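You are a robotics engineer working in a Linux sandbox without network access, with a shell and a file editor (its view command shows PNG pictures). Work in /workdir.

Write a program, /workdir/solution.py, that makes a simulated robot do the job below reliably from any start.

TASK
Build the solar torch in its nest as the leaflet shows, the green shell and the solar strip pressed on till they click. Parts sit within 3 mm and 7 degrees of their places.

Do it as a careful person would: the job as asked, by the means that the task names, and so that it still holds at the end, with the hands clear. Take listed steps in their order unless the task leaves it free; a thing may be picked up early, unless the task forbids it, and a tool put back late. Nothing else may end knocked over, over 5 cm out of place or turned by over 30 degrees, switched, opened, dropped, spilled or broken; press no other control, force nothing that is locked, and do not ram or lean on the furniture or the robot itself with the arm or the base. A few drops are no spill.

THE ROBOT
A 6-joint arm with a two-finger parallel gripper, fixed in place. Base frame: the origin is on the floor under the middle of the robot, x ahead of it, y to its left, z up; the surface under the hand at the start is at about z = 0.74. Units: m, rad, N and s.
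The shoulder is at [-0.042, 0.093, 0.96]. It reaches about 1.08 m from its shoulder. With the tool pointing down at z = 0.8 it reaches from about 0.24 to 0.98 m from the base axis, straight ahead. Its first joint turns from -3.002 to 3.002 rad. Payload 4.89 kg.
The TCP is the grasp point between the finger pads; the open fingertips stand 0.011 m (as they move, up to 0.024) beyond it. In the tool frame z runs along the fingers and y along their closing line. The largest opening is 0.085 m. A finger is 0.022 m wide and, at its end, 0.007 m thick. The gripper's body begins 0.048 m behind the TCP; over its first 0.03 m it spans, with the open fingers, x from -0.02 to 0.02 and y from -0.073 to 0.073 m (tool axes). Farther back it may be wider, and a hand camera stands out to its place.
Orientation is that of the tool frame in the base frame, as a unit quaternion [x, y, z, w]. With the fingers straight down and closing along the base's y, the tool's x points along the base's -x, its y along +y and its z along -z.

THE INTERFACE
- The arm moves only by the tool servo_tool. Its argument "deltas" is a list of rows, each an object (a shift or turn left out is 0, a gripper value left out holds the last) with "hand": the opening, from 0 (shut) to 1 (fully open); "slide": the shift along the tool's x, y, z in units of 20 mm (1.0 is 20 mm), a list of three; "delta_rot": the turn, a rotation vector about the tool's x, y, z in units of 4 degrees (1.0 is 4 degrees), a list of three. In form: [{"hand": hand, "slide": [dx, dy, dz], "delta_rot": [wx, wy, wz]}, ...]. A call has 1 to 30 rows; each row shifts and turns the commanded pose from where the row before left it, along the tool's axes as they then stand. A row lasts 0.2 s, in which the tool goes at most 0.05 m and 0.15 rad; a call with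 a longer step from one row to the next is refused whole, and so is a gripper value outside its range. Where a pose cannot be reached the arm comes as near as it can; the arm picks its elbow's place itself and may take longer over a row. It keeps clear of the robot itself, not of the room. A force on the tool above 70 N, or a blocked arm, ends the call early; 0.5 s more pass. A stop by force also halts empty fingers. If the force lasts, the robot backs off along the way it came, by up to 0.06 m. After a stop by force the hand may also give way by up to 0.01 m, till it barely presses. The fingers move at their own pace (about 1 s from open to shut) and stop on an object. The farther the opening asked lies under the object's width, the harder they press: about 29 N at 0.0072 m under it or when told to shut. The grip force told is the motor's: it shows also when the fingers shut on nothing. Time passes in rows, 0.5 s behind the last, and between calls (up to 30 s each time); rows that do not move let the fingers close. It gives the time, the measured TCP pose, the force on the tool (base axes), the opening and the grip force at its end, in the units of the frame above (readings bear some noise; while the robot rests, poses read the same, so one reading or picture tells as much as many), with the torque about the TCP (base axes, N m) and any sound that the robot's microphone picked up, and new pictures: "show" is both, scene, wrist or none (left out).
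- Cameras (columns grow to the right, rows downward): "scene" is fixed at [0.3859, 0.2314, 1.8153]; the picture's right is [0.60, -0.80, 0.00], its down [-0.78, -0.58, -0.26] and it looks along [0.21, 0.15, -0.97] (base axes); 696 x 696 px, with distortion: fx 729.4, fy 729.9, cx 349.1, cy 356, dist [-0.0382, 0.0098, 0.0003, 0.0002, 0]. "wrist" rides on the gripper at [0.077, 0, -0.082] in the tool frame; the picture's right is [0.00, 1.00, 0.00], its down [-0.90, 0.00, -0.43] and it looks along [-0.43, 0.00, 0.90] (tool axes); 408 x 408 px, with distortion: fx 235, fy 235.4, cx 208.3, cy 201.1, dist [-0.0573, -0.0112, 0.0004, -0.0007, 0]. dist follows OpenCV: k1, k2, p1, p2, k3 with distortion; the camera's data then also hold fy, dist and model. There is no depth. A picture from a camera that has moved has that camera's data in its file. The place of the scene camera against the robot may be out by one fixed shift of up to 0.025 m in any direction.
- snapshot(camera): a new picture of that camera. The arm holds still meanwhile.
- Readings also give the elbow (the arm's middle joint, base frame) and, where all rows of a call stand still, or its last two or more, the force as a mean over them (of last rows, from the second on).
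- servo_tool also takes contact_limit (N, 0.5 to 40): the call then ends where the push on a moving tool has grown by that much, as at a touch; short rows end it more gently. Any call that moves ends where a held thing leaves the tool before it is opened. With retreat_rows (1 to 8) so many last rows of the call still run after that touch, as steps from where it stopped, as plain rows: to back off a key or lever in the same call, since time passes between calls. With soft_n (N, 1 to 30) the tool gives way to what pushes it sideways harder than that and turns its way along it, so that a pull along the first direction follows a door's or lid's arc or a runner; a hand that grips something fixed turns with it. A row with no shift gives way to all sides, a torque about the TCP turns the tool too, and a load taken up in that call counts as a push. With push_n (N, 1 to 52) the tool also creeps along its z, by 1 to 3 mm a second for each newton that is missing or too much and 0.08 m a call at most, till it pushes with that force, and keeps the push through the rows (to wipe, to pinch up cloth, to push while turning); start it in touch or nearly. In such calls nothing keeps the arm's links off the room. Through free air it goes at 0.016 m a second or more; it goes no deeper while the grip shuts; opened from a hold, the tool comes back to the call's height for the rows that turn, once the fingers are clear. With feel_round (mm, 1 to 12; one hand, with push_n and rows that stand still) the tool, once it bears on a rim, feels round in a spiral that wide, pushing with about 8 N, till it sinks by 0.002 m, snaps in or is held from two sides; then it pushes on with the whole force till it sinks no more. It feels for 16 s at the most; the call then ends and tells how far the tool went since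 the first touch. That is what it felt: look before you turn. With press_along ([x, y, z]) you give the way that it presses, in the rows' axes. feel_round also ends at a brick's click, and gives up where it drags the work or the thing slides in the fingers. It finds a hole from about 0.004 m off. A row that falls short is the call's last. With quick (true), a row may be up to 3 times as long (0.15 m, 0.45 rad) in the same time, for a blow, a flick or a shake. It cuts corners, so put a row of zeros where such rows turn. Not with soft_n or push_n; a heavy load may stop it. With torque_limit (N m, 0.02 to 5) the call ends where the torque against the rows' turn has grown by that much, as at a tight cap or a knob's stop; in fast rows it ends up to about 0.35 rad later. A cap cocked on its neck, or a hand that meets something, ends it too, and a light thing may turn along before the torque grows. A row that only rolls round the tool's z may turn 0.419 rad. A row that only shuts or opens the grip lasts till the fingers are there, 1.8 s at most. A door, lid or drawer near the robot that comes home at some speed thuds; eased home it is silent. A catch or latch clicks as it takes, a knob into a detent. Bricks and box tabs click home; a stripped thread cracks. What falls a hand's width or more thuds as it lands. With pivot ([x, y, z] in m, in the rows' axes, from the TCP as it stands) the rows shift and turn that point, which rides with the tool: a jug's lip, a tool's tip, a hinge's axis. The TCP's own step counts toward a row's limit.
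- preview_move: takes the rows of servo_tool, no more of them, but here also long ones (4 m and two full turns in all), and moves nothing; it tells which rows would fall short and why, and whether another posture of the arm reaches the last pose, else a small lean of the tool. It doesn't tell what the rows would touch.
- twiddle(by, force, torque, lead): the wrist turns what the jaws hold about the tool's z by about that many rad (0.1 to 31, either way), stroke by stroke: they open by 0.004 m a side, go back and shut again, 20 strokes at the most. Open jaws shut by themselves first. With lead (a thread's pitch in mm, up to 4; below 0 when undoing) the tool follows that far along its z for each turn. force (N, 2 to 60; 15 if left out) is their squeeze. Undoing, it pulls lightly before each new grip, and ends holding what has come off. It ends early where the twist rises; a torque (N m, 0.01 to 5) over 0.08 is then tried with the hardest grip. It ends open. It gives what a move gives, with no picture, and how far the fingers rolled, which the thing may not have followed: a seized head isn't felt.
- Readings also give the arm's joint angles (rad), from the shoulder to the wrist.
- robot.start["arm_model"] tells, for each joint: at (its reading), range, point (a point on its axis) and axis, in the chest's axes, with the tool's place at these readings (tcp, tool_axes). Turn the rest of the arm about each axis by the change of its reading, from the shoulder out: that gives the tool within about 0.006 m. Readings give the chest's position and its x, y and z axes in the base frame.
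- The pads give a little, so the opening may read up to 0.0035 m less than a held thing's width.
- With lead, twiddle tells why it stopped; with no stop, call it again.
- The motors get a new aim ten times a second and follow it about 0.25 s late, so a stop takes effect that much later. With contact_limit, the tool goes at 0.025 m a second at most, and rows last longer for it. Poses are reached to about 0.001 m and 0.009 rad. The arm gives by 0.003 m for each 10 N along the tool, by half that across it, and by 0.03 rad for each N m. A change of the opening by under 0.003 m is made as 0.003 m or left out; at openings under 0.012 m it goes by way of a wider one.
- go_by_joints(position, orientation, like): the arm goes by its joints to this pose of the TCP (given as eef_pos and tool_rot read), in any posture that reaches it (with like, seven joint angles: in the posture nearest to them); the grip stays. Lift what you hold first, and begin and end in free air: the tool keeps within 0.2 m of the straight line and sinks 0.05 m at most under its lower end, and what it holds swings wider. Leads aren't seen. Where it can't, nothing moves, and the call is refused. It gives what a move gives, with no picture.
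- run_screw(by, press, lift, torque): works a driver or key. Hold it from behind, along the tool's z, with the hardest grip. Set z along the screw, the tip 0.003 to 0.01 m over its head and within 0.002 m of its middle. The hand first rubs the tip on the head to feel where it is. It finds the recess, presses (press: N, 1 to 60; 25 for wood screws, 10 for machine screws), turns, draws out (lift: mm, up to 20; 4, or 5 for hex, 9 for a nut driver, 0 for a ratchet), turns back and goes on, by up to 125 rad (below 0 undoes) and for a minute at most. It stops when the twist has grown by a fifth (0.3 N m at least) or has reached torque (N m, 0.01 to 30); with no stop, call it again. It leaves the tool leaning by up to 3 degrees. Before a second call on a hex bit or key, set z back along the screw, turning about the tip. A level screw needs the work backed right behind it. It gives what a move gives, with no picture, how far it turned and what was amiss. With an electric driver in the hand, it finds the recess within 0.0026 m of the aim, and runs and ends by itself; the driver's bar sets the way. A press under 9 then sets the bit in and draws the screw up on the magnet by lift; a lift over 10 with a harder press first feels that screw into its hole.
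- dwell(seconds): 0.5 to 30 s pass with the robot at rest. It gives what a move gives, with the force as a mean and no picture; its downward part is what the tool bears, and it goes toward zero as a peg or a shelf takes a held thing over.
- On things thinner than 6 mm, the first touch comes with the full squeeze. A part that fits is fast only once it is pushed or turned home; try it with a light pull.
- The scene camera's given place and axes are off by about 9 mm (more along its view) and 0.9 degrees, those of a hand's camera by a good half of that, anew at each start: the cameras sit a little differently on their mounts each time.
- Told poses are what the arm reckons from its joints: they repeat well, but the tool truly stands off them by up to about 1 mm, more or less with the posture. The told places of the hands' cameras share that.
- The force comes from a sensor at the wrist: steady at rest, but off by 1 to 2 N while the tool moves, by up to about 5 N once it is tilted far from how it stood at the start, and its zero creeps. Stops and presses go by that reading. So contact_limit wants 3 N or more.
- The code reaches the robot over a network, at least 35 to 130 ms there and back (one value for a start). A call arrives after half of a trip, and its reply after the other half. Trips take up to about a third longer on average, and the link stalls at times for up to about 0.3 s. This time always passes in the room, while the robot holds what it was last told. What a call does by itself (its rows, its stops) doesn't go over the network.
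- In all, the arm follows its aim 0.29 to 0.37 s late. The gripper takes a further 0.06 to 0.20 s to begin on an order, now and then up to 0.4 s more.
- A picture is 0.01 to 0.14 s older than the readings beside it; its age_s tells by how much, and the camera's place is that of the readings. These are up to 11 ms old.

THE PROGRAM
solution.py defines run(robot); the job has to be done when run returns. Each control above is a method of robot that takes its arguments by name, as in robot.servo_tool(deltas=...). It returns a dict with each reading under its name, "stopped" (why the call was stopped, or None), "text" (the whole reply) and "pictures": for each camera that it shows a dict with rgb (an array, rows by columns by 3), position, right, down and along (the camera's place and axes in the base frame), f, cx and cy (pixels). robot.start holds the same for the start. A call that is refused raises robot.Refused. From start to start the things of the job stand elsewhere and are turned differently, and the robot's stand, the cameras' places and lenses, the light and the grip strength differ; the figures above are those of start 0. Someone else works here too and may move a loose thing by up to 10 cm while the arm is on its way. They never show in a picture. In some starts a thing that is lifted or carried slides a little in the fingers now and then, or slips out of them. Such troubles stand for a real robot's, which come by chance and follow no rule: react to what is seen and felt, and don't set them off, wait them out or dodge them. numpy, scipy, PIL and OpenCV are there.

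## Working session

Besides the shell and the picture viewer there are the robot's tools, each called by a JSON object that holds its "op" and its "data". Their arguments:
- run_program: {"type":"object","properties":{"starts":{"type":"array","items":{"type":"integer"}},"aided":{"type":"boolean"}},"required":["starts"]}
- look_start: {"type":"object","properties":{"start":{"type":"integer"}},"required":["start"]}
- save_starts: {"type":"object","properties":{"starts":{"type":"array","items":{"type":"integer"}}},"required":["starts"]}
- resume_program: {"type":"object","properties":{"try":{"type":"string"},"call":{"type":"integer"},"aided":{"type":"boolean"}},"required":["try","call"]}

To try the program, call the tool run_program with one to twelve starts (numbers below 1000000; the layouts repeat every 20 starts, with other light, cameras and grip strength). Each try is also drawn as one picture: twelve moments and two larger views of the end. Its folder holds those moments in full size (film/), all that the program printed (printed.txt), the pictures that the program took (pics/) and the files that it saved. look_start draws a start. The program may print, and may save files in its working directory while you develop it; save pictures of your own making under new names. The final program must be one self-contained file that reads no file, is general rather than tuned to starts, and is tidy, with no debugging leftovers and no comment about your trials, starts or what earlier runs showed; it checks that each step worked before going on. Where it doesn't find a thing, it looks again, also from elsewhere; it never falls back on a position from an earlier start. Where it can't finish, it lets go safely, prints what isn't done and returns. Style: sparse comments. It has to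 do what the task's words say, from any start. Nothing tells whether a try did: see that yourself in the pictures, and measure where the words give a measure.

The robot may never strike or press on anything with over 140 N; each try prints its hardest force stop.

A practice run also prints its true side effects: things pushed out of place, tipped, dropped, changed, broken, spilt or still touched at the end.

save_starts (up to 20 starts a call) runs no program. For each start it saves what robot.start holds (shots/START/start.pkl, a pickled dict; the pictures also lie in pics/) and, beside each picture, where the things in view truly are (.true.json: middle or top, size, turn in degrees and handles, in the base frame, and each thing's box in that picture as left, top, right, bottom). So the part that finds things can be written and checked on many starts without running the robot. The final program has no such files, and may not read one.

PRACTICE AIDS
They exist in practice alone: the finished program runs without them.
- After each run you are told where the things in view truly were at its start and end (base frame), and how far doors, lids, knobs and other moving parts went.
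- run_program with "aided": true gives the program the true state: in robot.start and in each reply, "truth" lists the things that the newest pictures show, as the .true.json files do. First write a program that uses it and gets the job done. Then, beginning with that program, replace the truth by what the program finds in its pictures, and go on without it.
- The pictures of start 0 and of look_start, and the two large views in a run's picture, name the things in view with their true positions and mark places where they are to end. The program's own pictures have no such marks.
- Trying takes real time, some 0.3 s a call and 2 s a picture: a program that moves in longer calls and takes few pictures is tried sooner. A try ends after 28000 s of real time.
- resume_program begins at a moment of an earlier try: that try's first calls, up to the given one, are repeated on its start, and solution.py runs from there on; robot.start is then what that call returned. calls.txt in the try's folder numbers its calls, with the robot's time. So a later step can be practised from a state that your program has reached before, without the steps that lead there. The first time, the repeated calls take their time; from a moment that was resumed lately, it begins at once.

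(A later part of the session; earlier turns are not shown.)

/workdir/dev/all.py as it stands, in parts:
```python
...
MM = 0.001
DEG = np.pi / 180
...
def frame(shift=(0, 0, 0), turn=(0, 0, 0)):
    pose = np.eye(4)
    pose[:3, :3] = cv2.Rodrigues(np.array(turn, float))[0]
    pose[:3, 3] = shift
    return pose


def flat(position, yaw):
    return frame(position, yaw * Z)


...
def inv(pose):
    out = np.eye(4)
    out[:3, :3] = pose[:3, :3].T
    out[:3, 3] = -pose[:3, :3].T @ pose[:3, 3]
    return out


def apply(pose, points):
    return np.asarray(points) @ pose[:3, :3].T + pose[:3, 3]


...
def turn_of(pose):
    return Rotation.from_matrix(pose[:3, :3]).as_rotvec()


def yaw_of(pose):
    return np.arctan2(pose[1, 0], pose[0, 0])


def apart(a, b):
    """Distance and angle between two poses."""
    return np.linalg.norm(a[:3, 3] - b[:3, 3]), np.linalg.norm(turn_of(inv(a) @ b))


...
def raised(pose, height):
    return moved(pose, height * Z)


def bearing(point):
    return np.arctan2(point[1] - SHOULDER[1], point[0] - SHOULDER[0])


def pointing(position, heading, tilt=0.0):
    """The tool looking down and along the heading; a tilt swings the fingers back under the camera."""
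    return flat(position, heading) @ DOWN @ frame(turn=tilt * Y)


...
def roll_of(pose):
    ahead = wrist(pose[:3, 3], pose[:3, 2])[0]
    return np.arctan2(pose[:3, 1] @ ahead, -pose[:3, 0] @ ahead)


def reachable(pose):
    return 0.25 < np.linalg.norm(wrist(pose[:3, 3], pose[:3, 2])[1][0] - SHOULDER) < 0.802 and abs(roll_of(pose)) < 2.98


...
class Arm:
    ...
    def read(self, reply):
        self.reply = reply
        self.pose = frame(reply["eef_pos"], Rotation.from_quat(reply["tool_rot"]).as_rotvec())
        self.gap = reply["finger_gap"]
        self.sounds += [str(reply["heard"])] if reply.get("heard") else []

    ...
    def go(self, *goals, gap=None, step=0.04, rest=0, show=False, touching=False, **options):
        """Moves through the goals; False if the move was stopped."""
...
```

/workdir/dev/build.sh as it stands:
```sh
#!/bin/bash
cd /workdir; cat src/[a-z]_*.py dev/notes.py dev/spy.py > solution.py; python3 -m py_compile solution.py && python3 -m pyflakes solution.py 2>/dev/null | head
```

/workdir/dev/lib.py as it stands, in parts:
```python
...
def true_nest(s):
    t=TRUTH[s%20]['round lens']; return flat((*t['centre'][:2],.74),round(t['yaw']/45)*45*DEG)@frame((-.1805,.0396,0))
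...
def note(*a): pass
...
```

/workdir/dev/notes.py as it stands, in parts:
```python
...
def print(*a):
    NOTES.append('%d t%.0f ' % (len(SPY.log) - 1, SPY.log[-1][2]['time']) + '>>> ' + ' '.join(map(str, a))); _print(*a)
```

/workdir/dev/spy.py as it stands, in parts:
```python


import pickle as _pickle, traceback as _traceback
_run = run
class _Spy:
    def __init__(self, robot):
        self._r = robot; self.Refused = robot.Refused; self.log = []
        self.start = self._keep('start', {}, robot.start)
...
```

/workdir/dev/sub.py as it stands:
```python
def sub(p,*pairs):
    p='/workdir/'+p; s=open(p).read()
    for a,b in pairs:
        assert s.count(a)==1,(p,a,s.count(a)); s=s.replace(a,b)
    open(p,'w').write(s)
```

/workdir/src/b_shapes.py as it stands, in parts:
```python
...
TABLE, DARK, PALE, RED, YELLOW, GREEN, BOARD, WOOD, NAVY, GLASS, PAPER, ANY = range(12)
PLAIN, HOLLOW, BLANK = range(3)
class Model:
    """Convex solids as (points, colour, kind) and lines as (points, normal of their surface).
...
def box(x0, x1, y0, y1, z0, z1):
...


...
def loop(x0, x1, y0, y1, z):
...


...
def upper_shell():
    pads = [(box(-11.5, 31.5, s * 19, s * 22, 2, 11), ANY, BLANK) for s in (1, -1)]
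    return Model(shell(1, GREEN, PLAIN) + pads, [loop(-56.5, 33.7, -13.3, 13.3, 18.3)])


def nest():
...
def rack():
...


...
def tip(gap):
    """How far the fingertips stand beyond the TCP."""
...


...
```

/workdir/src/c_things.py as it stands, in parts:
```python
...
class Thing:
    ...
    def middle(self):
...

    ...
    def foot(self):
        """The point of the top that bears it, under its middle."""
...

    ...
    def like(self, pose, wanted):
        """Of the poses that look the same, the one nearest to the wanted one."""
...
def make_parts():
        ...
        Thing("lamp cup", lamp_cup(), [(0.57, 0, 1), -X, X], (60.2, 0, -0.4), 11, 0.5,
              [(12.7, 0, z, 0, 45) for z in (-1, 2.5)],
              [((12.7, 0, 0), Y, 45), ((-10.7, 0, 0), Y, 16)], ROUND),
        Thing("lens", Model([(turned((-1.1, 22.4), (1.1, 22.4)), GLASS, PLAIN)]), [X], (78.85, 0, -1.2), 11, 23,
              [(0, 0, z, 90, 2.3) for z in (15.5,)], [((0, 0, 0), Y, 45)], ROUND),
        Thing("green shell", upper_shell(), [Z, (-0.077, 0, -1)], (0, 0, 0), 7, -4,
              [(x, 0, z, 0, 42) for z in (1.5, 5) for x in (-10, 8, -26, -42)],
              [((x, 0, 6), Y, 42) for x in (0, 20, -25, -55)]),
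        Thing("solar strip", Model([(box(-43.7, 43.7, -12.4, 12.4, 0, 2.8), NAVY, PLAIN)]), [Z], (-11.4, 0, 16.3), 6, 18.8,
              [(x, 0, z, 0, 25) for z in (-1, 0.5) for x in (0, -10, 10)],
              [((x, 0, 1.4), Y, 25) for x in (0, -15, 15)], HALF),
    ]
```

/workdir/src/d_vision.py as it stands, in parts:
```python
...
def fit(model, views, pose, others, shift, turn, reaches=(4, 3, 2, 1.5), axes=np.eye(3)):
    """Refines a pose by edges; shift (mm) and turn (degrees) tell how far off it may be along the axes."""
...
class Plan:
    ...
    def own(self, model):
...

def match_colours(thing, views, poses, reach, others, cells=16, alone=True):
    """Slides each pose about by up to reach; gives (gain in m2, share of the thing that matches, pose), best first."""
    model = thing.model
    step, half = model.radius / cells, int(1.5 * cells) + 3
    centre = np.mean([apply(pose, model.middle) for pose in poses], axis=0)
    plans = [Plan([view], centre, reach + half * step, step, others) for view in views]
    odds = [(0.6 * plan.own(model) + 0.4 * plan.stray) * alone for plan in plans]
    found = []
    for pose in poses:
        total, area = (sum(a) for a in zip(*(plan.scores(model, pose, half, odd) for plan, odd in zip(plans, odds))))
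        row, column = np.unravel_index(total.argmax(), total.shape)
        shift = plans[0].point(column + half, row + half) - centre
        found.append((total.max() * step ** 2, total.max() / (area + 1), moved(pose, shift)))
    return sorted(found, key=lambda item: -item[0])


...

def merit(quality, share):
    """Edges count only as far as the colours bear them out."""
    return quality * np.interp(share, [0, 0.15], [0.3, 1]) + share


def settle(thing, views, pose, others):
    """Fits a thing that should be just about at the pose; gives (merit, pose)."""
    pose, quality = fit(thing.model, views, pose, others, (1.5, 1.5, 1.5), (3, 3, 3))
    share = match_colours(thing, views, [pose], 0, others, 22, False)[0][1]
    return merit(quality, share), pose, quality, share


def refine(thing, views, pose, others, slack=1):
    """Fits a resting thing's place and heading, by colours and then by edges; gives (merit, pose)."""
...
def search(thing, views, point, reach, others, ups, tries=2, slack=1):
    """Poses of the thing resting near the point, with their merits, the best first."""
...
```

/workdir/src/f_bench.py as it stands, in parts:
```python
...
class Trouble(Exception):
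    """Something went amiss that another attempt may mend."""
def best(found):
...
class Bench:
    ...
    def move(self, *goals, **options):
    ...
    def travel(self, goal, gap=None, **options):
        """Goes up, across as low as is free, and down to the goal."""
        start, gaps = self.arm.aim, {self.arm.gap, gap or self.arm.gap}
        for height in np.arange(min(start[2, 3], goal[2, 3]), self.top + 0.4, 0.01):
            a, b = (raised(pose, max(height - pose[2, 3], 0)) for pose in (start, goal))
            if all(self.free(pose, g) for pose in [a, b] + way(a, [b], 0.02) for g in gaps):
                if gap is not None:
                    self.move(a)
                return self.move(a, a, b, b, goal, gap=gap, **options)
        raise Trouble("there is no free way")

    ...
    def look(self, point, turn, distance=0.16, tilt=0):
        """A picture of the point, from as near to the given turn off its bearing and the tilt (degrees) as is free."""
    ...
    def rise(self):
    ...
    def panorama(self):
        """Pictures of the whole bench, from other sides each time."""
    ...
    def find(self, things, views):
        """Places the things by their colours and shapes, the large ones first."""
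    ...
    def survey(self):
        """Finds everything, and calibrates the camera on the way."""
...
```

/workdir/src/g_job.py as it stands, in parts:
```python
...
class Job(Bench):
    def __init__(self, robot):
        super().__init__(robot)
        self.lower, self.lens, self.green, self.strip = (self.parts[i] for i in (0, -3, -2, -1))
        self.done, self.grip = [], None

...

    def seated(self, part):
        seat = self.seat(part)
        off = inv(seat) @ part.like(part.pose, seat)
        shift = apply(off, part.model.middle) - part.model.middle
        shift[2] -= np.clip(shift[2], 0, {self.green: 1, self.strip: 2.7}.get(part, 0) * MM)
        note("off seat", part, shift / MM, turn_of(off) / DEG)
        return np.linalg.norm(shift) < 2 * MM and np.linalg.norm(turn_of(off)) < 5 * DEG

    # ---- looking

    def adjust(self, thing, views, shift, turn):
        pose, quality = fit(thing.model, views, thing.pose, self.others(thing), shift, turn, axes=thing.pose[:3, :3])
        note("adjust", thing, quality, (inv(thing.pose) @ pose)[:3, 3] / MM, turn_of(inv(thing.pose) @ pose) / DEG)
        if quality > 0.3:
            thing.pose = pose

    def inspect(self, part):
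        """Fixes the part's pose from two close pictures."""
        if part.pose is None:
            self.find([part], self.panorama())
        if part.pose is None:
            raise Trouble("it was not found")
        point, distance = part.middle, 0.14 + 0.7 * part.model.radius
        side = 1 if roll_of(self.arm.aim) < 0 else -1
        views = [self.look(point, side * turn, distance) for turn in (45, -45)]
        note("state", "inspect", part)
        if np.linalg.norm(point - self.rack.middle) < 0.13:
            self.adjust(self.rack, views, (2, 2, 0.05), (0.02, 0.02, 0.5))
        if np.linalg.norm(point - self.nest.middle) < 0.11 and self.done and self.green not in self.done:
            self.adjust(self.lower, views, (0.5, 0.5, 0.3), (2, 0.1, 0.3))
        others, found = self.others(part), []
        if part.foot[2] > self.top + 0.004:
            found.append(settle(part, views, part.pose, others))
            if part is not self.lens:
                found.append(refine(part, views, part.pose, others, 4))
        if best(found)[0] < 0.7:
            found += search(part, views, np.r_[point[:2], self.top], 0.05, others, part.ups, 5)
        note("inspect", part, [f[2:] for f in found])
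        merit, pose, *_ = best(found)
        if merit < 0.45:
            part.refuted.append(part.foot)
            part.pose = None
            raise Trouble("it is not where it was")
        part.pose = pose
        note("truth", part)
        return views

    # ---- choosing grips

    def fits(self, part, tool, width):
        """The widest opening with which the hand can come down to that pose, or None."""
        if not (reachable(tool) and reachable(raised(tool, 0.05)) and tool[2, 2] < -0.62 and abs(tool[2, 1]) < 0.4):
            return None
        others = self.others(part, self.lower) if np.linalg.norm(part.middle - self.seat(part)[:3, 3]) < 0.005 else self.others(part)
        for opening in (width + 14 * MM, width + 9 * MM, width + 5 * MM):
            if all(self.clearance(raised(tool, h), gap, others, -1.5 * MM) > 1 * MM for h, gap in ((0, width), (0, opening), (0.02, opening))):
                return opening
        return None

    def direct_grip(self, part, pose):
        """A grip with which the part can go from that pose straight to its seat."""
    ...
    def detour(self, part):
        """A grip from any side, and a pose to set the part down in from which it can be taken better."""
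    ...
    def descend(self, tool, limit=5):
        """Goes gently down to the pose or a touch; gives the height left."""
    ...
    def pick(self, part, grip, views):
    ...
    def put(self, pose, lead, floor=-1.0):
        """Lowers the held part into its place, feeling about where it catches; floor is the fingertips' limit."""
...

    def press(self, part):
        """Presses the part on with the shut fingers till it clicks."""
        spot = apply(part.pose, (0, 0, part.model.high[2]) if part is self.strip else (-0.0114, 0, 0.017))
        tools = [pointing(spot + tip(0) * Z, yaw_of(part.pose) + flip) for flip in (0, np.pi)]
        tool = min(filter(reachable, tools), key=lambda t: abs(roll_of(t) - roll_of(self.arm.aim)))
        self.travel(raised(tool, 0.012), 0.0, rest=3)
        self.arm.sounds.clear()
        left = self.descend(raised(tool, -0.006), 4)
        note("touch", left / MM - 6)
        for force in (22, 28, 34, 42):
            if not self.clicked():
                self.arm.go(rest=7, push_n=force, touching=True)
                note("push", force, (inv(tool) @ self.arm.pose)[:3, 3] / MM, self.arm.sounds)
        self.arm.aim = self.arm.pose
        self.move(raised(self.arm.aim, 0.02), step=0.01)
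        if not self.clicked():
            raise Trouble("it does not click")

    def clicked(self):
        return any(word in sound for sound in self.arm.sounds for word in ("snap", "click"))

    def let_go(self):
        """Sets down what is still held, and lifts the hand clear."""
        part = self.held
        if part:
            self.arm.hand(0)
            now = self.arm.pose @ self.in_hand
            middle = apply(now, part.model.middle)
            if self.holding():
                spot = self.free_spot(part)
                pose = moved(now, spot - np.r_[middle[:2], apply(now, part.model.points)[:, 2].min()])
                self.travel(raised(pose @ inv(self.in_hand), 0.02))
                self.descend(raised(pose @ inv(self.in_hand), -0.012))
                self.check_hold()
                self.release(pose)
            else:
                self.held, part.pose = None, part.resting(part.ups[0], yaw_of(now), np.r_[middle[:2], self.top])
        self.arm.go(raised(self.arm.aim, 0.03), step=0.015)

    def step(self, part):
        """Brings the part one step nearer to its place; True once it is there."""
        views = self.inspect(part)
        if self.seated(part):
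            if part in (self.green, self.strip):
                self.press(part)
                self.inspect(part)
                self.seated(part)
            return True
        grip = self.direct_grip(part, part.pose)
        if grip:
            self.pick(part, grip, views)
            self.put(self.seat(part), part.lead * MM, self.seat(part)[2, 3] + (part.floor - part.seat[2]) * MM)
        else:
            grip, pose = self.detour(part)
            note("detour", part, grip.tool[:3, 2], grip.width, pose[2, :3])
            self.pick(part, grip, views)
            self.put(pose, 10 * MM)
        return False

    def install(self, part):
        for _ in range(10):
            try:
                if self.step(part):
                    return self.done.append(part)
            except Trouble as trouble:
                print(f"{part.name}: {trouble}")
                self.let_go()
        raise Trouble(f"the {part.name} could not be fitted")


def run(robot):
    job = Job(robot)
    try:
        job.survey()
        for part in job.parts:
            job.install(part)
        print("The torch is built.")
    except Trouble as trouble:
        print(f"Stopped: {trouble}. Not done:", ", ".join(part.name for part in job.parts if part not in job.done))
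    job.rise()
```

```bash
cd /workdir; python3 - <<'E'
import sys; sys.path.insert(0,'dev')
from sub import sub
sub('src/d_vision.py',
("""def merit(quality, share):
    \"\"\"Edges count only as far as the colours bear them out.\"\"\"
    return quality * np.interp(share, [0, 0.15], [0.3, 1]) + share


""",""),
("""    \"\"\"Fits a thing that should be just about at the pose; gives (merit, pose).\"\"\"""","""    \"\"\"Fits a thing that should be just about at the pose; None if it isn't seen there.\"\"\""""),
("""others, 22, False)[0][1]
    return merit(quality, share), pose, quality, share""","""others, 22)[0][1]
    note("settle", thing, quality, share)
    return pose if quality > np.interp(share, [-0.55, -0.4, 0.15, 0.3], [1, 0.47, 0.47, 0.25]) else None"""),
("""    return merit(quality, share), pose""","""    return quality * np.interp(share, [0, 0.15], [0.3, 1]) + share, pose"""),
("others, cells=16, alone=True):","others, cells=16):"),
("(0.6 * plan.own(model) + 0.4 * plan.stray) * alone for","0.6 * plan.own(model) + 0.4 * plan.stray for"),
)
sub('src/b_shapes.py',
("""    return Model(shell(1, GREEN, PLAIN) + pads, [loop(-56.5, 33.7, -13.3, 13.3, 18.3)])""",
"""    rim = (box(-58, 35, -14.5, 14.5, 10, 18.2), GREEN, BLANK)
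    return Model(shell(1, GREEN, PLAIN) + pads + [rim], [loop(-56.5, 33.7, -13.3, 13.3, 18.3)])"""))
sub('src/c_things.py',("(-11.4, 0, 16.3), 6, 18.8,","(-11.4, 0, 16.3), 6, 19.3,"))
s=open('src/g_job.py').read()
a=s.index("    def seated(self, part):"); b=s.index("    # ---- choosing grips")
s=s[:a]+'''    def seated(self, part):
        """Whether the part lies in its place; for those that are pressed on, whether it is ready for that."""
        seat = self.seat(part)
        off = inv(seat) @ part.like(part.pose, seat)
        shift = apply(off, part.model.middle) - part.model.middle
        shift[2] -= np.clip(shift[2], 0, (2.7 if part is self.strip else 1) * MM)
        note("off seat", part, shift / MM, turn_of(off) / DEG)
        if part in self.pressed:
            return np.linalg.norm(shift * (1, 0.5, 1)) < 2.5 * MM and np.linalg.norm(turn_of(off) * (0.4, 1, 1)) < 4 * DEG
        return np.linalg.norm(shift) < 2.2 * MM and np.linalg.norm(turn_of(off)) < 6 * DEG

    def in_nest(self, point):
        return (np.abs(apply(inv(self.nest.pose), point)[:2]) < (0.112, 0.05)).all()

    # ---- looking

    def follow_torch(self, views):
        """The torch shifts a little in the nest, and rocks between two flats."""
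        closed = self.green in self.done
        shell, seat, found = self.green if closed else self.lower, self.seat(self.lower), []
        for y, roll in product((-0.8, 0.8), [self.lean] if closed else (-2.5, 2.5)):
            pose = seat @ frame(y * MM * Y, roll * DEG * X)
            found.append(fit(shell.model, views, pose, self.others(shell, self.lower), (0.5, 0.5, 0.3),
                             (0.02 if closed else 2, 0.1, 0.3), (3, 2, 1.5, 1.5), seat[:3, :3])[::-1])
        quality, pose = best(found)
        note("torch", [f[0] for f in found], (inv(seat) @ pose)[:3, 3] / MM, turn_of(inv(seat) @ pose) / DEG)
        if quality > 0.4:
            shell.pose = self.lower.pose = pose

    def study(self, part):
        """Two close pictures of the part; the lens in the torch shows best from the head's side."""
        point, side = part.middle, 1 if roll_of(self.arm.aim) < 0 else -1
        turn = 0
        if part is self.lens and self.in_nest(point):
            turn = (yaw_of(self.nest.pose) - bearing(point)) / DEG % 360 - 180
        views = [self.look(point, turn + side * change, 0.14 + 0.7 * part.model.radius) for change in (45, -45)]
        note("state", "inspect", part)
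        if np.linalg.norm(point - self.rack.middle) < 0.13:
            pose, quality = fit(self.rack.model, views, self.rack.pose, self.others(self.rack), (2, 2, 0.05), (0.02, 0.02, 0.5))
            self.rack.pose = pose if quality > 0.4 else self.rack.pose
        if self.done and self.in_nest(point) and part is not self.green or self.green in self.done and self.in_nest(point):
            self.follow_torch(views)
        return views

    def inspect(self, part):
        """Fixes the part's pose from close by."""
        if part.pose is None:
            self.find([part], self.panorama())
        if part.pose is None:
            raise Trouble("it was not found")
        views, others, pose = self.study(part), self.others(part), None
        if part.foot[2] > self.top + 0.004:
            expected = self.seat(part) if part is not self.green and self.seated(part) else part.pose
            pose = settle(part, views, expected, others)
        if pose is None:
            found = search(part, views, np.r_[part.middle[:2], self.top], 0.05, others, part.ups, 5)
            if part.foot[2] > self.top + 0.004:
                found.append(refine(part, views, part.pose, others, 4))
            note("inspect", part, [f[2:] for f in found])
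            merit, pose, *_ = best(found)
            if merit < 0.5:
                part.refuted.append(part.foot)
                self.find([part], views)
                raise Trouble("it is not where it was")
        part.pose = pose
        note("truth", part)
        return views

'''+s[b:]
a=s.index("    def press(self, part):"); b=s.index("    def let_go(self):")
s=s[:a]+'''    def press(self, part):
        """Presses the part on with the shut fingers till it clicks; off its middle, so that the torch ends on a known flat."""
        keel = apply(inv(self.nest.pose) @ self.lower.pose, (0, 0, -0.017))[1]
        self.lean = 3 * np.sign(keel)
        spot = apply(part.pose, (0, 0, 0.0028) if part is self.strip else (-0.0114, 0, 0.017))
        spot -= self.nest.pose[:3, 1] * np.sign(keel) * (2 if part is self.strip else 4) * MM
        tools = [pointing(spot + tip(0) * Z, yaw_of(self.nest.pose) + flip) for flip in (0, np.pi)]
        tool = min(tools, key=lambda t: abs(roll_of(t) - roll_of(self.arm.aim)) - 9 * reachable(t))
        self.travel(raised(tool, 0.012), 0.0, rest=3)
        left = self.descend(raised(tool, -0.006), 4)
        note("touch", left / MM - 6, keel / MM)
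        for force in (23, 29, 36):
            if not self.clicked():
                self.arm.go(rest=7, push_n=force, touching=True)
                note("push", force, (inv(tool) @ self.arm.pose)[:3, 3] / MM, self.arm.sounds)
        self.arm.aim = self.arm.pose
        self.move(raised(self.arm.aim, 0.02), step=0.01)
        return self.clicked()

    def clicked(self):
        return any(word in sound for sound in self.arm.sounds for word in ("snap", "click"))

'''+s[b:]
a=s.index("    def step(self, part):")
s=s[:a]+'''    def step(self, part):
        """Brings the part one step nearer to its place; True once it is there."""
        if part in self.pressed and self.clicked():
            return True
        views = self.inspect(part)
        if self.seated(part):
            if part not in self.pressed or self.press(part):
                return True
            views = self.inspect(part)
        grip = self.direct_grip(part, part.pose)
        if grip:
            self.pick(part, grip, views)
            self.put(self.seat(part), part.lead * MM, self.seat(part)[2, 3] + (part.floor - part.seat[2]) * MM)
        else:
            grip, pose = self.detour(part)
            note("detour", part, grip.tool[:3, 2], grip.width, pose[2, :3])
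            self.pick(part, grip, views)
            self.put(pose, 10 * MM)
        return False

    def install(self, part):
        self.arm.sounds.clear()
        for _ in range(10):
            try:
                if self.step(part):
                    return self.done.append(part)
            except Trouble as trouble:
                print(f"{part.name}: {trouble}")
                self.let_go()
        raise Trouble(f"the {part.name} could not be fitted")

    def check_inside(self):
        """Before the torch is closed: a part may have been nudged while a later one went in."""
        views = self.study(self.lower)
        for part in self.done[1:-1]:
            pose = settle(part, views, self.seat(part), self.others(part))
            part.pose = part.pose if pose is None else pose
            if pose is None or not self.seated(part):
                self.done.remove(part)
                self.install(part)

    def build(self):
        self.survey()
        for part in self.parts:
            if part is self.green:
                self.check_inside()
            if part is self.strip:
                self.study(self.green)
            self.install(part)


def run(robot):
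    job = Job(robot)
    try:
        job.build()
        print("The torch is built.")
    except Trouble as trouble:
        print(f"Stopped: {trouble}. Not done:", ", ".join(part.name for part in job.parts if part not in job.done))
    job.rise()
'''
s=s.replace("self.done, self.grip = [], None","self.pressed = self.green, self.strip\n        self.done, self.grip, self.lean = [], None, 0")
s=s.replace("if self.done and self.in_nest(point) and part is not self.green or self.green in self.done and self.in_nest(point):","if self.done and self.in_nest(point) and (part is not self.green or part in self.done):")
open('src/g_job.py','w').write(s)
sub('src/f_bench.py',("{self.arm.gap, gap or self.arm.gap}","{self.arm.gap, self.arm.gap if gap is None else gap}"))
E
grep -n "expected" src/g_job.py; dev/build.sh
```

```text
80:            expected = self.seat(part) if part is not self.green and self.seated(part) else part.pose
81:            pose = settle(part, views, expected, others)
```

```bash
cd /workdir; python3 - <<'E'
import sys; sys.path.insert(0,'dev')
from sub import sub
sub('src/g_job.py',
("""    def in_nest(self, point):""","""    def near_seat(self, part):
        if part.pose is None:
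            return False
        shift, turn = apart(part.like(part.pose, self.seat(part)), self.seat(part))
        return shift < 6 * MM and turn < 12 * DEG

    def in_nest(self, point):"""),
("if self.done and self.in_nest(point) and (part is not self.green or part in self.done):",
 "if self.in_nest(point) and self.near_seat(self.lower) and (self.green in self.done or not self.near_seat(self.green)):"),
("self.seat(part) if part is not self.green and self.seated(part) else part.pose","self.seat(part) if part is not self.lower and self.near_seat(part) else part.pose"),
("""        \"\"\"Presses the part on with the shut fingers till it clicks; off its middle, so that the torch ends on a known flat.\"\"\"
        keel = apply(inv(self.nest.pose) @ self.lower.pose, (0, 0, -0.017))[1]
        self.lean = 3 * np.sign(keel)
        spot = apply(part.pose, (0, 0, 0.0028) if part is self.strip else (-0.0114, 0, 0.017))
        spot -= self.nest.pose[:3, 1] * np.sign(keel) * (2 if part is self.strip else 4) * MM
        tools = [pointing(spot + tip(0) * Z, yaw_of(self.nest.pose) + flip) for flip in (0, np.pi)]
""","""        \"\"\"Presses the part on with the shut fingers till it clicks, so that the torch ends on a known flat.\"\"\"
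        keel = apply(inv(self.nest.pose) @ self.lower.pose, (-0.0114, 0, -0.017))
        self.lean = 3 if keel[1] > 0 else -3
        spot = (0, -self.lean * MM, 0.039 if part is self.strip else 0.035)
        tools = [self.nest.pose @ frame(keel, self.lean * DEG * X) @ pointing(spot + tip(0) * Z, flip) for flip in (0, np.pi)]
"""),
("keel / MM)","keel[1] / MM)"),
("if np.linalg.norm(part.middle - self.seat(part)[:3, 3]) < 0.005 else","if self.near_seat(part) else"),
)
E
dev/build.sh
```

```text
(no output)
```

{"op": "run_program", "data": {"starts": [2,5,6,7,8,9,10,12], "aided": true}}

```text
start 2: the program ran to its end; ended at 549 s after 200 calls; force stops 0; side effects: none; picture: runs/015_start2/film.png
truly, at the start (base frame, m): lower shell middle [0.792, 0.124, 0.75], turned -97.0 degrees; charging pin block middle [0.981, -0.454, 0.751], turned 26.0 degrees; torch battery middle [0.591, -0.171, 0.751], turned 116.0 degrees; circuit board middle [0.691, -0.362, 0.747], turned 46.0 degrees; switch block middle [0.595, 0.229, 0.75], turned -175.0 degrees; lamp cup middle [0.748, -0.353, 0.771], turned 180.0 degrees; round lens middle [0.748, -0.29, 0.771], turned -90.0 degrees; upper shell middle [0.905, 0.048, 0.754], turned -100.0 degrees; solar strip middle [0.748, -0.45, 0.76], turned -90.0 degrees
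truly, at the end (base frame, m): lower shell middle [0.788, -0.11, 0.767], turned -90.0 degrees; charging pin block middle [0.789, -0.041, 0.778], turned -90.0 degrees; torch battery middle [0.789, -0.077, 0.778], turned -90.0 degrees; circuit board middle [0.789, -0.117, 0.784], turned -90.0 degrees; switch block middle [0.789, -0.141, 0.777], turned 90.0 degrees; lamp cup middle [0.788, -0.17, 0.783], turned 96.0 degrees; round lens middle [0.648, -0.096, 0.741], turned -85.0 degrees; upper shell middle [0.905, 0.048, 0.754], turned -100.0 degrees; solar strip middle [0.748, -0.45, 0.76], turned -90.0 degrees
lens: it does not go in
lens: there is no way to take it
lens: there is no way to take it
lens: there is no way to take it
lens: there is no way to take it
lens: there is no way to take it
lens: there is no way to take it
lens: there is no way to take it
lens: there is no way to take it
lens: there is no way to take it
Stopped: the lens could not be fitted. Not done: lens, green shell, solar strip

start 5: the program ran to its end; ended at 462 s after 163 calls; force stops 0; side effects: none; picture: runs/015_start5/film.png
truly, at the start (base frame, m): lower shell middle [0.329, 0.386, 0.75], turned -40.0 degrees; charging pin block middle [0.616, 0.169, 0.751], turned 100.0 degrees; torch battery middle [0.813, 0.196, 0.751], turned 46.0 degrees; circuit board middle [0.685, -0.041, 0.747], turned -136.0 degrees; switch block middle [0.452, 0.379, 0.75], turned 103.0 degrees; lamp cup middle [0.743, 0.103, 0.771], turned -135.0 degrees; round lens middle [0.699, 0.147, 0.771], turned -45.0 degrees; upper shell middle [0.493, 0.519, 0.754], turned -68.0 degrees; solar strip middle [0.811, 0.038, 0.76], turned -40.0 degrees; leaflet middle [0.851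, 0.412, 0.873], turned -52.0 degrees
truly, at the end (base frame, m): lower shell middle [0.6, 0.302, 0.767], turned -44.0 degrees; upper shell middle [0.601, 0.303, 0.794], turned -45.0 degrees; solar strip middle [0.593, 0.311, 0.798], turned -45.0 degrees; leaflet middle [0.851, 0.412, 0.873], turned -52.0 degrees
The torch is built.

start 6: the program ran to its end; ended at 583 s after 225 calls; force stops 0; side effects: none; picture: runs/015_start6/film.png
truly, at the start (base frame, m): lower shell middle [0.493, 0.413, 0.75], turned -26.0 degrees; charging pin block middle [0.931, 0.147, 0.751], turned 132.0 degrees; torch battery middle [0.678, -0.078, 0.751], turned 45.0 degrees; circuit board middle [1.036, 0.073, 0.747], turned -54.0 degrees; switch block middle [0.533, 0.224, 0.75], turned 136.0 degrees; lamp cup middle [0.814, 0.032, 0.771], turned -135.0 degrees; round lens middle [0.769, 0.077, 0.771], turned -45.0 degrees; upper shell middle [0.787, 0.24, 0.754], turned 140.0 degrees; solar strip middle [0.885, -0.04, 0.76], turned -44.0 degrees
truly, at the end (base frame, m): lower shell middle [0.67, 0.231, 0.767], turned -45.0 degrees; round lens middle [0.725, 0.176, 0.779], turned -4.0 degrees; upper shell middle [0.67, 0.231, 0.794], turned -45.0 degrees; solar strip middle [0.662, 0.239, 0.798], turned -45.0 degrees; leaflet middle [0.865, 0.436, 0.873], turned -46.0 degrees
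lower shell: it does not go in
circuit board: it is not where it was
The torch is built.

start 7: the program ran to its end; ended at 702 s after 243 calls; force stops 0; side effects: none; picture: runs/015_start7/film.png
truly, at the start (base frame, m): lower shell middle [0.105, 0.532, 0.75], turned -19.0 degrees; charging pin block middle [0.498, 0.431, 0.751], turned 134.0 degrees; torch battery middle [0.538, 0.7, 0.751], turned 104.0 degrees; circuit board middle [0.432, 0.72, 0.747], turned -179.0 degrees; switch block middle [0.157, 0.649, 0.75], turned 139.0 degrees; lamp cup middle [0.503, 0.548, 0.771], turned -90.0 degrees; round lens middle [0.44, 0.548, 0.771], turned 0.0 degrees; solar strip middle [0.6, 0.548, 0.76], turned 0.0 degrees; leaflet middle [0.236, 0.885, 0.873], turned 0.0 degrees
truly, at the end (base frame, m): lower shell middle [0.26, 0.589, 0.767], turned 0.0 degrees; round lens middle [0.339, 0.589, 0.779], turned -43.0 degrees; upper shell middle [0.261, 0.59, 0.794], turned 0.0 degrees; solar strip middle [0.241, 0.589, 0.8], turned 3.0 degrees; leaflet middle [0.236, 0.885, 0.873], turned 0.0 degrees
battery: it has been moved
battery: it is not where it was
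solar strip: stopped in row 2: the held thing left the tool; the commanded pose is now the measured one
solar strip: it is not where it was
solar strip: it was not found
solar strip: it was not found
solar strip: it was not found
solar strip: it was not found
solar strip: it was not found
solar strip: it was not found
solar strip: it was not found
Stopped: the solar strip could not be fitted. Not done: solar strip

start 8: the program ran to its end; ended at 498 s after 164 calls; force stops 0; side effects: none; picture: runs/015_start8/film.png
truly, at the start (base frame, m): lower shell middle [0.453, 0.362, 0.75], turned -69.0 degrees; charging pin block middle [0.649, 0.409, 0.751], turned -91.0 degrees; torch battery middle [0.996, 0.231, 0.751], turned 6.0 degrees; circuit board middle [0.943, -0.056, 0.747], turned 124.0 degrees; switch block middle [0.727, 0.168, 0.75], turned 10.0 degrees; lamp cup middle [0.779, 0.067, 0.771], turned -135.0 degrees; round lens middle [0.734, 0.112, 0.771], turned -45.0 degrees; upper shell middle [0.52, 0.478, 0.754], turned -36.0 degrees; solar strip middle [0.847, -0.001, 0.76], turned -45.0 degrees
truly, at the end (base frame, m): lower shell middle [0.641, 0.313, 0.768], turned -88.0 degrees; charging pin block middle [0.636, 0.383, 0.759], turned -88.0 degrees; torch battery middle [0.637, 0.348, 0.769], turned -88.0 degrees; circuit board middle [0.637, 0.311, 0.785], turned -88.0 degrees; switch block middle [0.639, 0.286, 0.786], turned -88.0 degrees; lamp cup middle [0.629, 0.131, 0.754], turned 110.0 degrees; round lens middle [0.734, 0.112, 0.771], turned -45.0 degrees; upper shell middle [0.52, 0.478, 0.754], turned -36.0 degrees; solar strip middle [0.847, -0.001, 0.76], turned -45.0 degrees; leaflet middle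 [0.846, 0.46, 0.873], turned -47.0 degrees
battery: there is no free way
battery: there is no free way
battery: there is no free way
battery: there is no free way
battery: there is no free way
lamp cup: it left the fingers
lamp cup: there is no way to take it
lamp cup: there is no way to take it
lamp cup: there is no way to take it
lamp cup: there is no way to take it
lamp cup: there is no way to take it
lamp cup: there is no way to take it
lamp cup: there is no way to take it
lamp cup: there is no way to take it
Stopped: the lamp cup could not be fitted. Not done: lamp cup, lens, green shell, solar strip

start 9: the program ran to its end; ended at 462 s after 170 calls; force stops 0; side effects: none; picture: runs/015_start9/film.png
truly, at the start (base frame, m): lower shell middle [0.449, 0.372, 0.75], turned -56.0 degrees; charging pin block middle [0.81, 0.24, 0.751], turned 105.0 degrees; torch battery middle [0.614, -0.073, 0.751], turned -107.0 degrees; circuit board middle [0.55, 0.152, 0.747], turned -55.0 degrees; switch block middle [0.689, 0.424, 0.75], turned 170.0 degrees; lamp cup middle [0.743, 0.103, 0.771], turned -135.0 degrees; round lens middle [0.699, 0.147, 0.771], turned -45.0 degrees; upper shell middle [0.396, 0.646, 0.754], turned -72.0 degrees; solar strip middle [0.808, 0.03, 0.76], turned -45.0 degrees
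truly, at the end (base frame, m): lower shell middle [0.599, 0.302, 0.767], turned -45.0 degrees; upper shell middle [0.599, 0.302, 0.794], turned -45.0 degrees; solar strip middle [0.591, 0.311, 0.798], turned -45.0 degrees; leaflet middle [0.787, 0.525, 0.873], turned -43.0 degrees
green shell: it has been moved
The torch is built.

start 10: the program ran to its end; ended at 704 s after 246 calls; force stops 0; side effects: none; picture: runs/015_start10/film.png
truly, at the start (base frame, m): lower shell middle [0.515, 0.247, 0.75], turned -33.0 degrees; charging pin block middle [0.917, 0.084, 0.751], turned -47.0 degrees; torch battery middle [0.823, 0.122, 0.751], turned 160.0 degrees; circuit board middle [0.77, 0.24, 0.747], turned -28.0 degrees; switch block middle [0.631, 0.12, 0.75], turned 63.0 degrees; lamp cup middle [0.814, 0.032, 0.771], turned -135.0 degrees; round lens middle [0.769, 0.077, 0.771], turned -45.0 degrees; upper shell middle [0.649, 0.381, 0.754], turned 127.0 degrees; solar strip middle [0.879, -0.034, 0.76], turned -42.0 degrees
truly, at the end (base frame, m): lower shell middle [0.669, 0.232, 0.767], turned -45.0 degrees; round lens middle [0.724, 0.177, 0.779], turned 45.0 degrees; upper shell middle [0.669, 0.231, 0.794], turned -45.0 degrees; solar strip middle [0.652, 0.248, 0.8], turned -46.0 degrees; leaflet middle [0.845, 0.469, 0.873], turned -47.0 degrees
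switch: it is not where it was
green shell: stopped in row 6: the held thing left the tool; the commanded pose is now the measured one
solar strip: it left the fingers
solar strip: it is not where it was
solar strip: it was not found
solar strip: it was not found
solar strip: it was not found
solar strip: it was not found
solar strip: it was not found
solar strip: it was not found
solar strip: it was not found
Stopped: the solar strip could not be fitted. Not done: solar strip

start 12: the program ran to its end; ended at 578 s after 200 calls; force stops 0; side effects: none; picture: runs/015_start12/film.png
truly, at the start (base frame, m): lower shell middle [0.35, 0.441, 0.75], turned -16.0 degrees; charging pin block middle [0.726, -0.058, 0.751], turned -40.0 degrees; torch battery middle [0.56, 0.167, 0.751], turned -38.0 degrees; circuit board middle [0.898, -0.025, 0.747], turned -80.0 degrees; switch block middle [0.651, 0.385, 0.75], turned 18.0 degrees; lamp cup middle [0.743, 0.103, 0.771], turned -135.0 degrees; round lens middle [0.699, 0.147, 0.771], turned -45.0 degrees; upper shell middle [0.446, 0.606, 0.754], turned -119.0 degrees; solar strip middle [0.812, 0.034, 0.76], turned -45.0 degrees; leaflet middle [0.823, 0.475, 0.873], turned -46.0 degrees
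truly, at the end (base frame, m): lower shell middle [0.6, 0.303, 0.767], turned -44.0 degrees; upper shell middle [0.601, 0.304, 0.794], turned -44.0 degrees; solar strip middle [0.633, 0.36, 0.745], turned -43.0 degrees; leaflet middle [0.823, 0.475, 0.873], turned -46.0 degrees
solar strip: it left the fingers
solar strip: there is no way to take it
solar strip: there is no way to take it
solar strip: there is no way to take it
solar strip: there is no way to take it
solar strip: there is no way to take it
solar strip: there is no way to take it
solar strip: there is no way to take it
solar strip: there is no way to take it
Stopped: the solar strip could not be fitted. Not done: solar strip
```

```bash
cd /workdir; cat > dev/tr.py <<'E'
import sys; from lib import *
run,s,name=sys.argv[1:4]; L=spy(run,s); last=None; a,b=(int(x) for x in sys.argv[4:6]) if len(sys.argv)>4 else (0,9999); N=true_nest(int(s))
for i,(n,k,r) in enumerate(L[:b]):
    for t in r.get('truth') or []:
        if t['name']==NAMES.get(name,name) and i>=a:
            c=(tuple(t['centre']),t['yaw'],t['tilt'])
            if c!=last: print(i,np.round(apply(inv(N),t['centre'])/MM),round(t['yaw']-yaw_of(N)/DEG),t['tilt'],end=' | ')
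            last=c
print()
E
python3 dev/tr.py 015 8 "lower shell"; grep -v -e "in hand" -e hover -e slid -e "t5. find" runs/015_start8/notes.txt | cut -c1-150 | sed -n 1,75p
```

```text
0 [-195.  -62.   10.] -24 5 | 18 [-195.  -62.   10.] -24 6 | 19 [-195.  -62.   34.] -24 5 | 20 [ 2.  1. 54.] 0 2 | 21 [ 1. -0. 45.] 0 2 | 22 [ 2.  1. 27.] 0 2 | 23 [ 2.  1. 27.] 0 3 | 38 [ 1. -0. 27.] 0 3 | 97 [ 2. -1. 27.] 0 3 | 126 [ 0. -1. 27.] 0 3 | 135 [-1.  1. 30.] -3 11 | 136 [-27.  37.  28.] -43 19 | 
2 t6 nest 0.86
8 t33 leaflet [[0.651 0.148] [0.599 0.152] [0.652 0.126] [0.729 0.12]] [[-0.6 -0.39] [0.6 0.408]]
12 t52 calibrated 0.774 [0.635 0.267 0.739] -45.21
12 t52 rack [-0.50 0.121]
14 t80 inspect lower shell [[0.85 0.698] [0.425 0.713] [0.469 0.62] [0.308 0.516] [0.076 -0.10]]
14 t80 truth lower shell err [0.478 -0.47 -1.00] yaw 0 tilt 5/5
14 t80 off seat lower shell [-195.05 -62.89 -17.66] [0.65 -5.29 -23.57]
18 t92 gripped lower shell 36.90 [-0.20 -0.00 0.001] 56.00
20 t96 truth lower shell err [0.073 -0.63 -1.93] yaw -1 tilt 1/2
22 t99 down lower shell [0 0] 0.29 -11.64 [-0.48 0.32 -0.29] False
27 t111 torch [0.734 0.81 0.797 0.81] [0.529 0.008 -0.06] [4.03 -0.09 0.205]
27 t111 settle lower shell 0.83 0.596
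27 t111 truth lower shell err [-0.28 0.157 -1.56] yaw -0 tilt 4/3
27 t111 off seat lower shell [0.639 0.84 0.00] [3.67 -0.68 0.035]
29 t119 inspect pin block [[0.83 0.584] [0.695 0.405] [0.713 0.359] [0.328 0.486] [0.34 0.448]]
29 t119 truth pin block err [0.01 0.231 -0.71] yaw -1 tilt 0/0
29 t119 off seat pin block [-21.62 108.12 -33.12] [-3.34 -1.00 -46.58]
33 t130 gripped pin block 26.00 [0.425 0.00 0.89] 40.00
35 t135 truth pin block err [0.179 0.242 0.7] yaw -0 tilt 4/4
37 t138 down pin block [0 0] 4.25 4.61 [0.44 -0.07 -4.26] False
42 t150 torch [0.84 0.85 0.532 0.545] [0.519 -0.93 -0.1] [2.68 -0.08 0.22]
42 t150 settle pin block 0.84 0.093
42 t150 truth pin block err [-0.02 -0.06 -0.07] yaw 1 tilt 2/3
42 t150 off seat pin block [-0.10 -0.64 0.00] [-0.19 -0.10 -0.38]
44 t158 inspect battery [[0.66 0.439] [0.629 0.221] [0.629 0.221] [0.339 0.188] [0.218 0.175]]
44 t158 truth battery err [-0.11 -0.21 -0.52] yaw 1 tilt 0/0
44 t158 off seat battery [313.55 228.95 -36.03] [-2.49 0.93 51.64]
44 t158 detour battery [0.103 0.7 -0.70] 0.052 [0.00 0.00 1.00]
44 t158 >>> battery: there is no free way
47 t167 inspect battery [[0.676 0.435] [0.653 0.218] [0.653 0.217] [0.391 0.182] [0.355 0.178]]
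47 t167 truth battery err [-0.02 -0.34 -0.67] yaw 1 tilt 0/0
47 t167 off seat battery [313.70 228.93 -36.17] [-2.55 0.90 51.66]
47 t167 detour battery [0.103 0.7 -0.70] 0.052 [0.00 0.00 1.00]
47 t167 >>> battery: there is no free way
50 t177 inspect battery [[0.694 0.439] [0.662 0.223] [0.662 0.223] [0.326 0.178] [0.232 0.176]]
50 t177 truth battery err [0.102 0.042 -0.89] yaw 1 tilt 0/0
50 t177 off seat battery [313.48 229.26 -36.41] [-2.59 0.87 51.62]
50 t177 detour battery [0.104 0.699 -0.70] 0.052 [0.00 0.00 1.00]
50 t177 >>> battery: there is no free way
53 t186 inspect battery [[0.671 0.444] [0.642 0.222] [0.642 0.219] [0.394 0.187] [0.343 0.189]]
53 t186 truth battery err [-0.16 -0.14 -0.56] yaw 0 tilt 0/0
53 t186 off seat battery [313.46 228.95 -36.07] [-2.47 0.86 51.47]
53 t186 detour battery [0.106 0.699 -0.70] 0.052 [0.00 0.00 1.00]
53 t186 >>> battery: there is no free way
56 t196 inspect battery [[0.676 0.441] [0.649 0.22] [0.649 0.219] [0.344 0.186] [0.312 0.191]]
56 t196 truth battery err [-0.08 -0.33 -0.67] yaw 1 tilt 0/0
56 t196 off seat battery [313.66 228.88 -36.18] [-2.58 0.92 51.60]
56 t196 detour battery [0.104 0.699 -0.70] 0.052 [0.00 0.00 1.00]
56 t196 >>> battery: there is no free way
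59 t206 inspect battery [[0.624 0.444] [0.591 0.224] [0.591 0.223] [0.372 0.194] [0.366 0.193]]
59 t206 truth battery err [-0.40 -0.30 -0.39] yaw 1 tilt 0/0
59 t206 off seat battery [313.44 228.67 -35.89] [-2.58 0.98 51.84]
59 t206 detour battery [0.196 0.46 -0.87] 0.059 [0.00 0.00 1.00]
63 t219 gripped battery 51.70 [0.243 0.00 1.10] 72.97
65 t225 truth battery err [-0.09 -0.15 -0.87] yaw 0 tilt 0/0
67 t228 down battery [0 0] -0.83 -1746.69 [-0.08 0.241 0.92] True
72 t242 inspect battery [[0.661 0.457] [0.352 0.216] [0.241 0.219] [0.245 0.187] [0.25 0.165]]
72 t242 truth battery err [-0.35 0.356 -0.15] yaw -1 tilt 0/0
72 t242 off seat battery [31.49 -139.56 -19.93] [-2.69 0.711 44.35]
76 t252 gripped battery 26.00 [-0.35 -0.00 -0.37] 40.00
78 t257 truth battery err [-0.23 0.317 0.136] yaw -0 tilt 3/2
80 t260 down battery [0 0] 3.01 2.80 [0.417 0.018 -3.01] False
85 t272 torch [0.8 0.80 0.484 0.534] [0.57 -1.03 -0.11] [2.98 -0.14 0.252]
85 t272 settle battery 0.602 0.361
85 t272 truth battery err [-0.32 0.393 -0.26] yaw 0 tilt 4/3
85 t272 off seat battery [-0.34 -0.07 0.00] [1.02 0.93 0.321]
87 t282 inspect circuit board [[0.742 0.439] [0.577 0.392] [0.283 0.247] [0.273 0.222] [0.198 0.104]]
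87 t282 truth circuit board err [0.185 -0.17 -0.56] yaw -1 tilt 0/0
87 t282 off seat circuit board [439.13 -11.25 -34.30] [-0.81 4.01 168.26]
91 t291 gripped circuit board 10.10 [-0.34 0.00 -0.08] 24.00
94 t300 truth circuit board err [0.237 0.697 -1.29] yaw -0 tilt 3/3
96 t303 down circuit board [0 0] -0.70 -2.13 [-0.08 -0.05 0.704] False
101 t316 torch [0.84 0.84 0.5 0.511] [0.462 -0.98 -0.21] [2.77 -0.07 0.075]
101 t316 settle circuit board 0.742 0.204
101 t316 truth circuit board err [-0.04 0.125 -0.38] yaw -0 tilt 3/3
```

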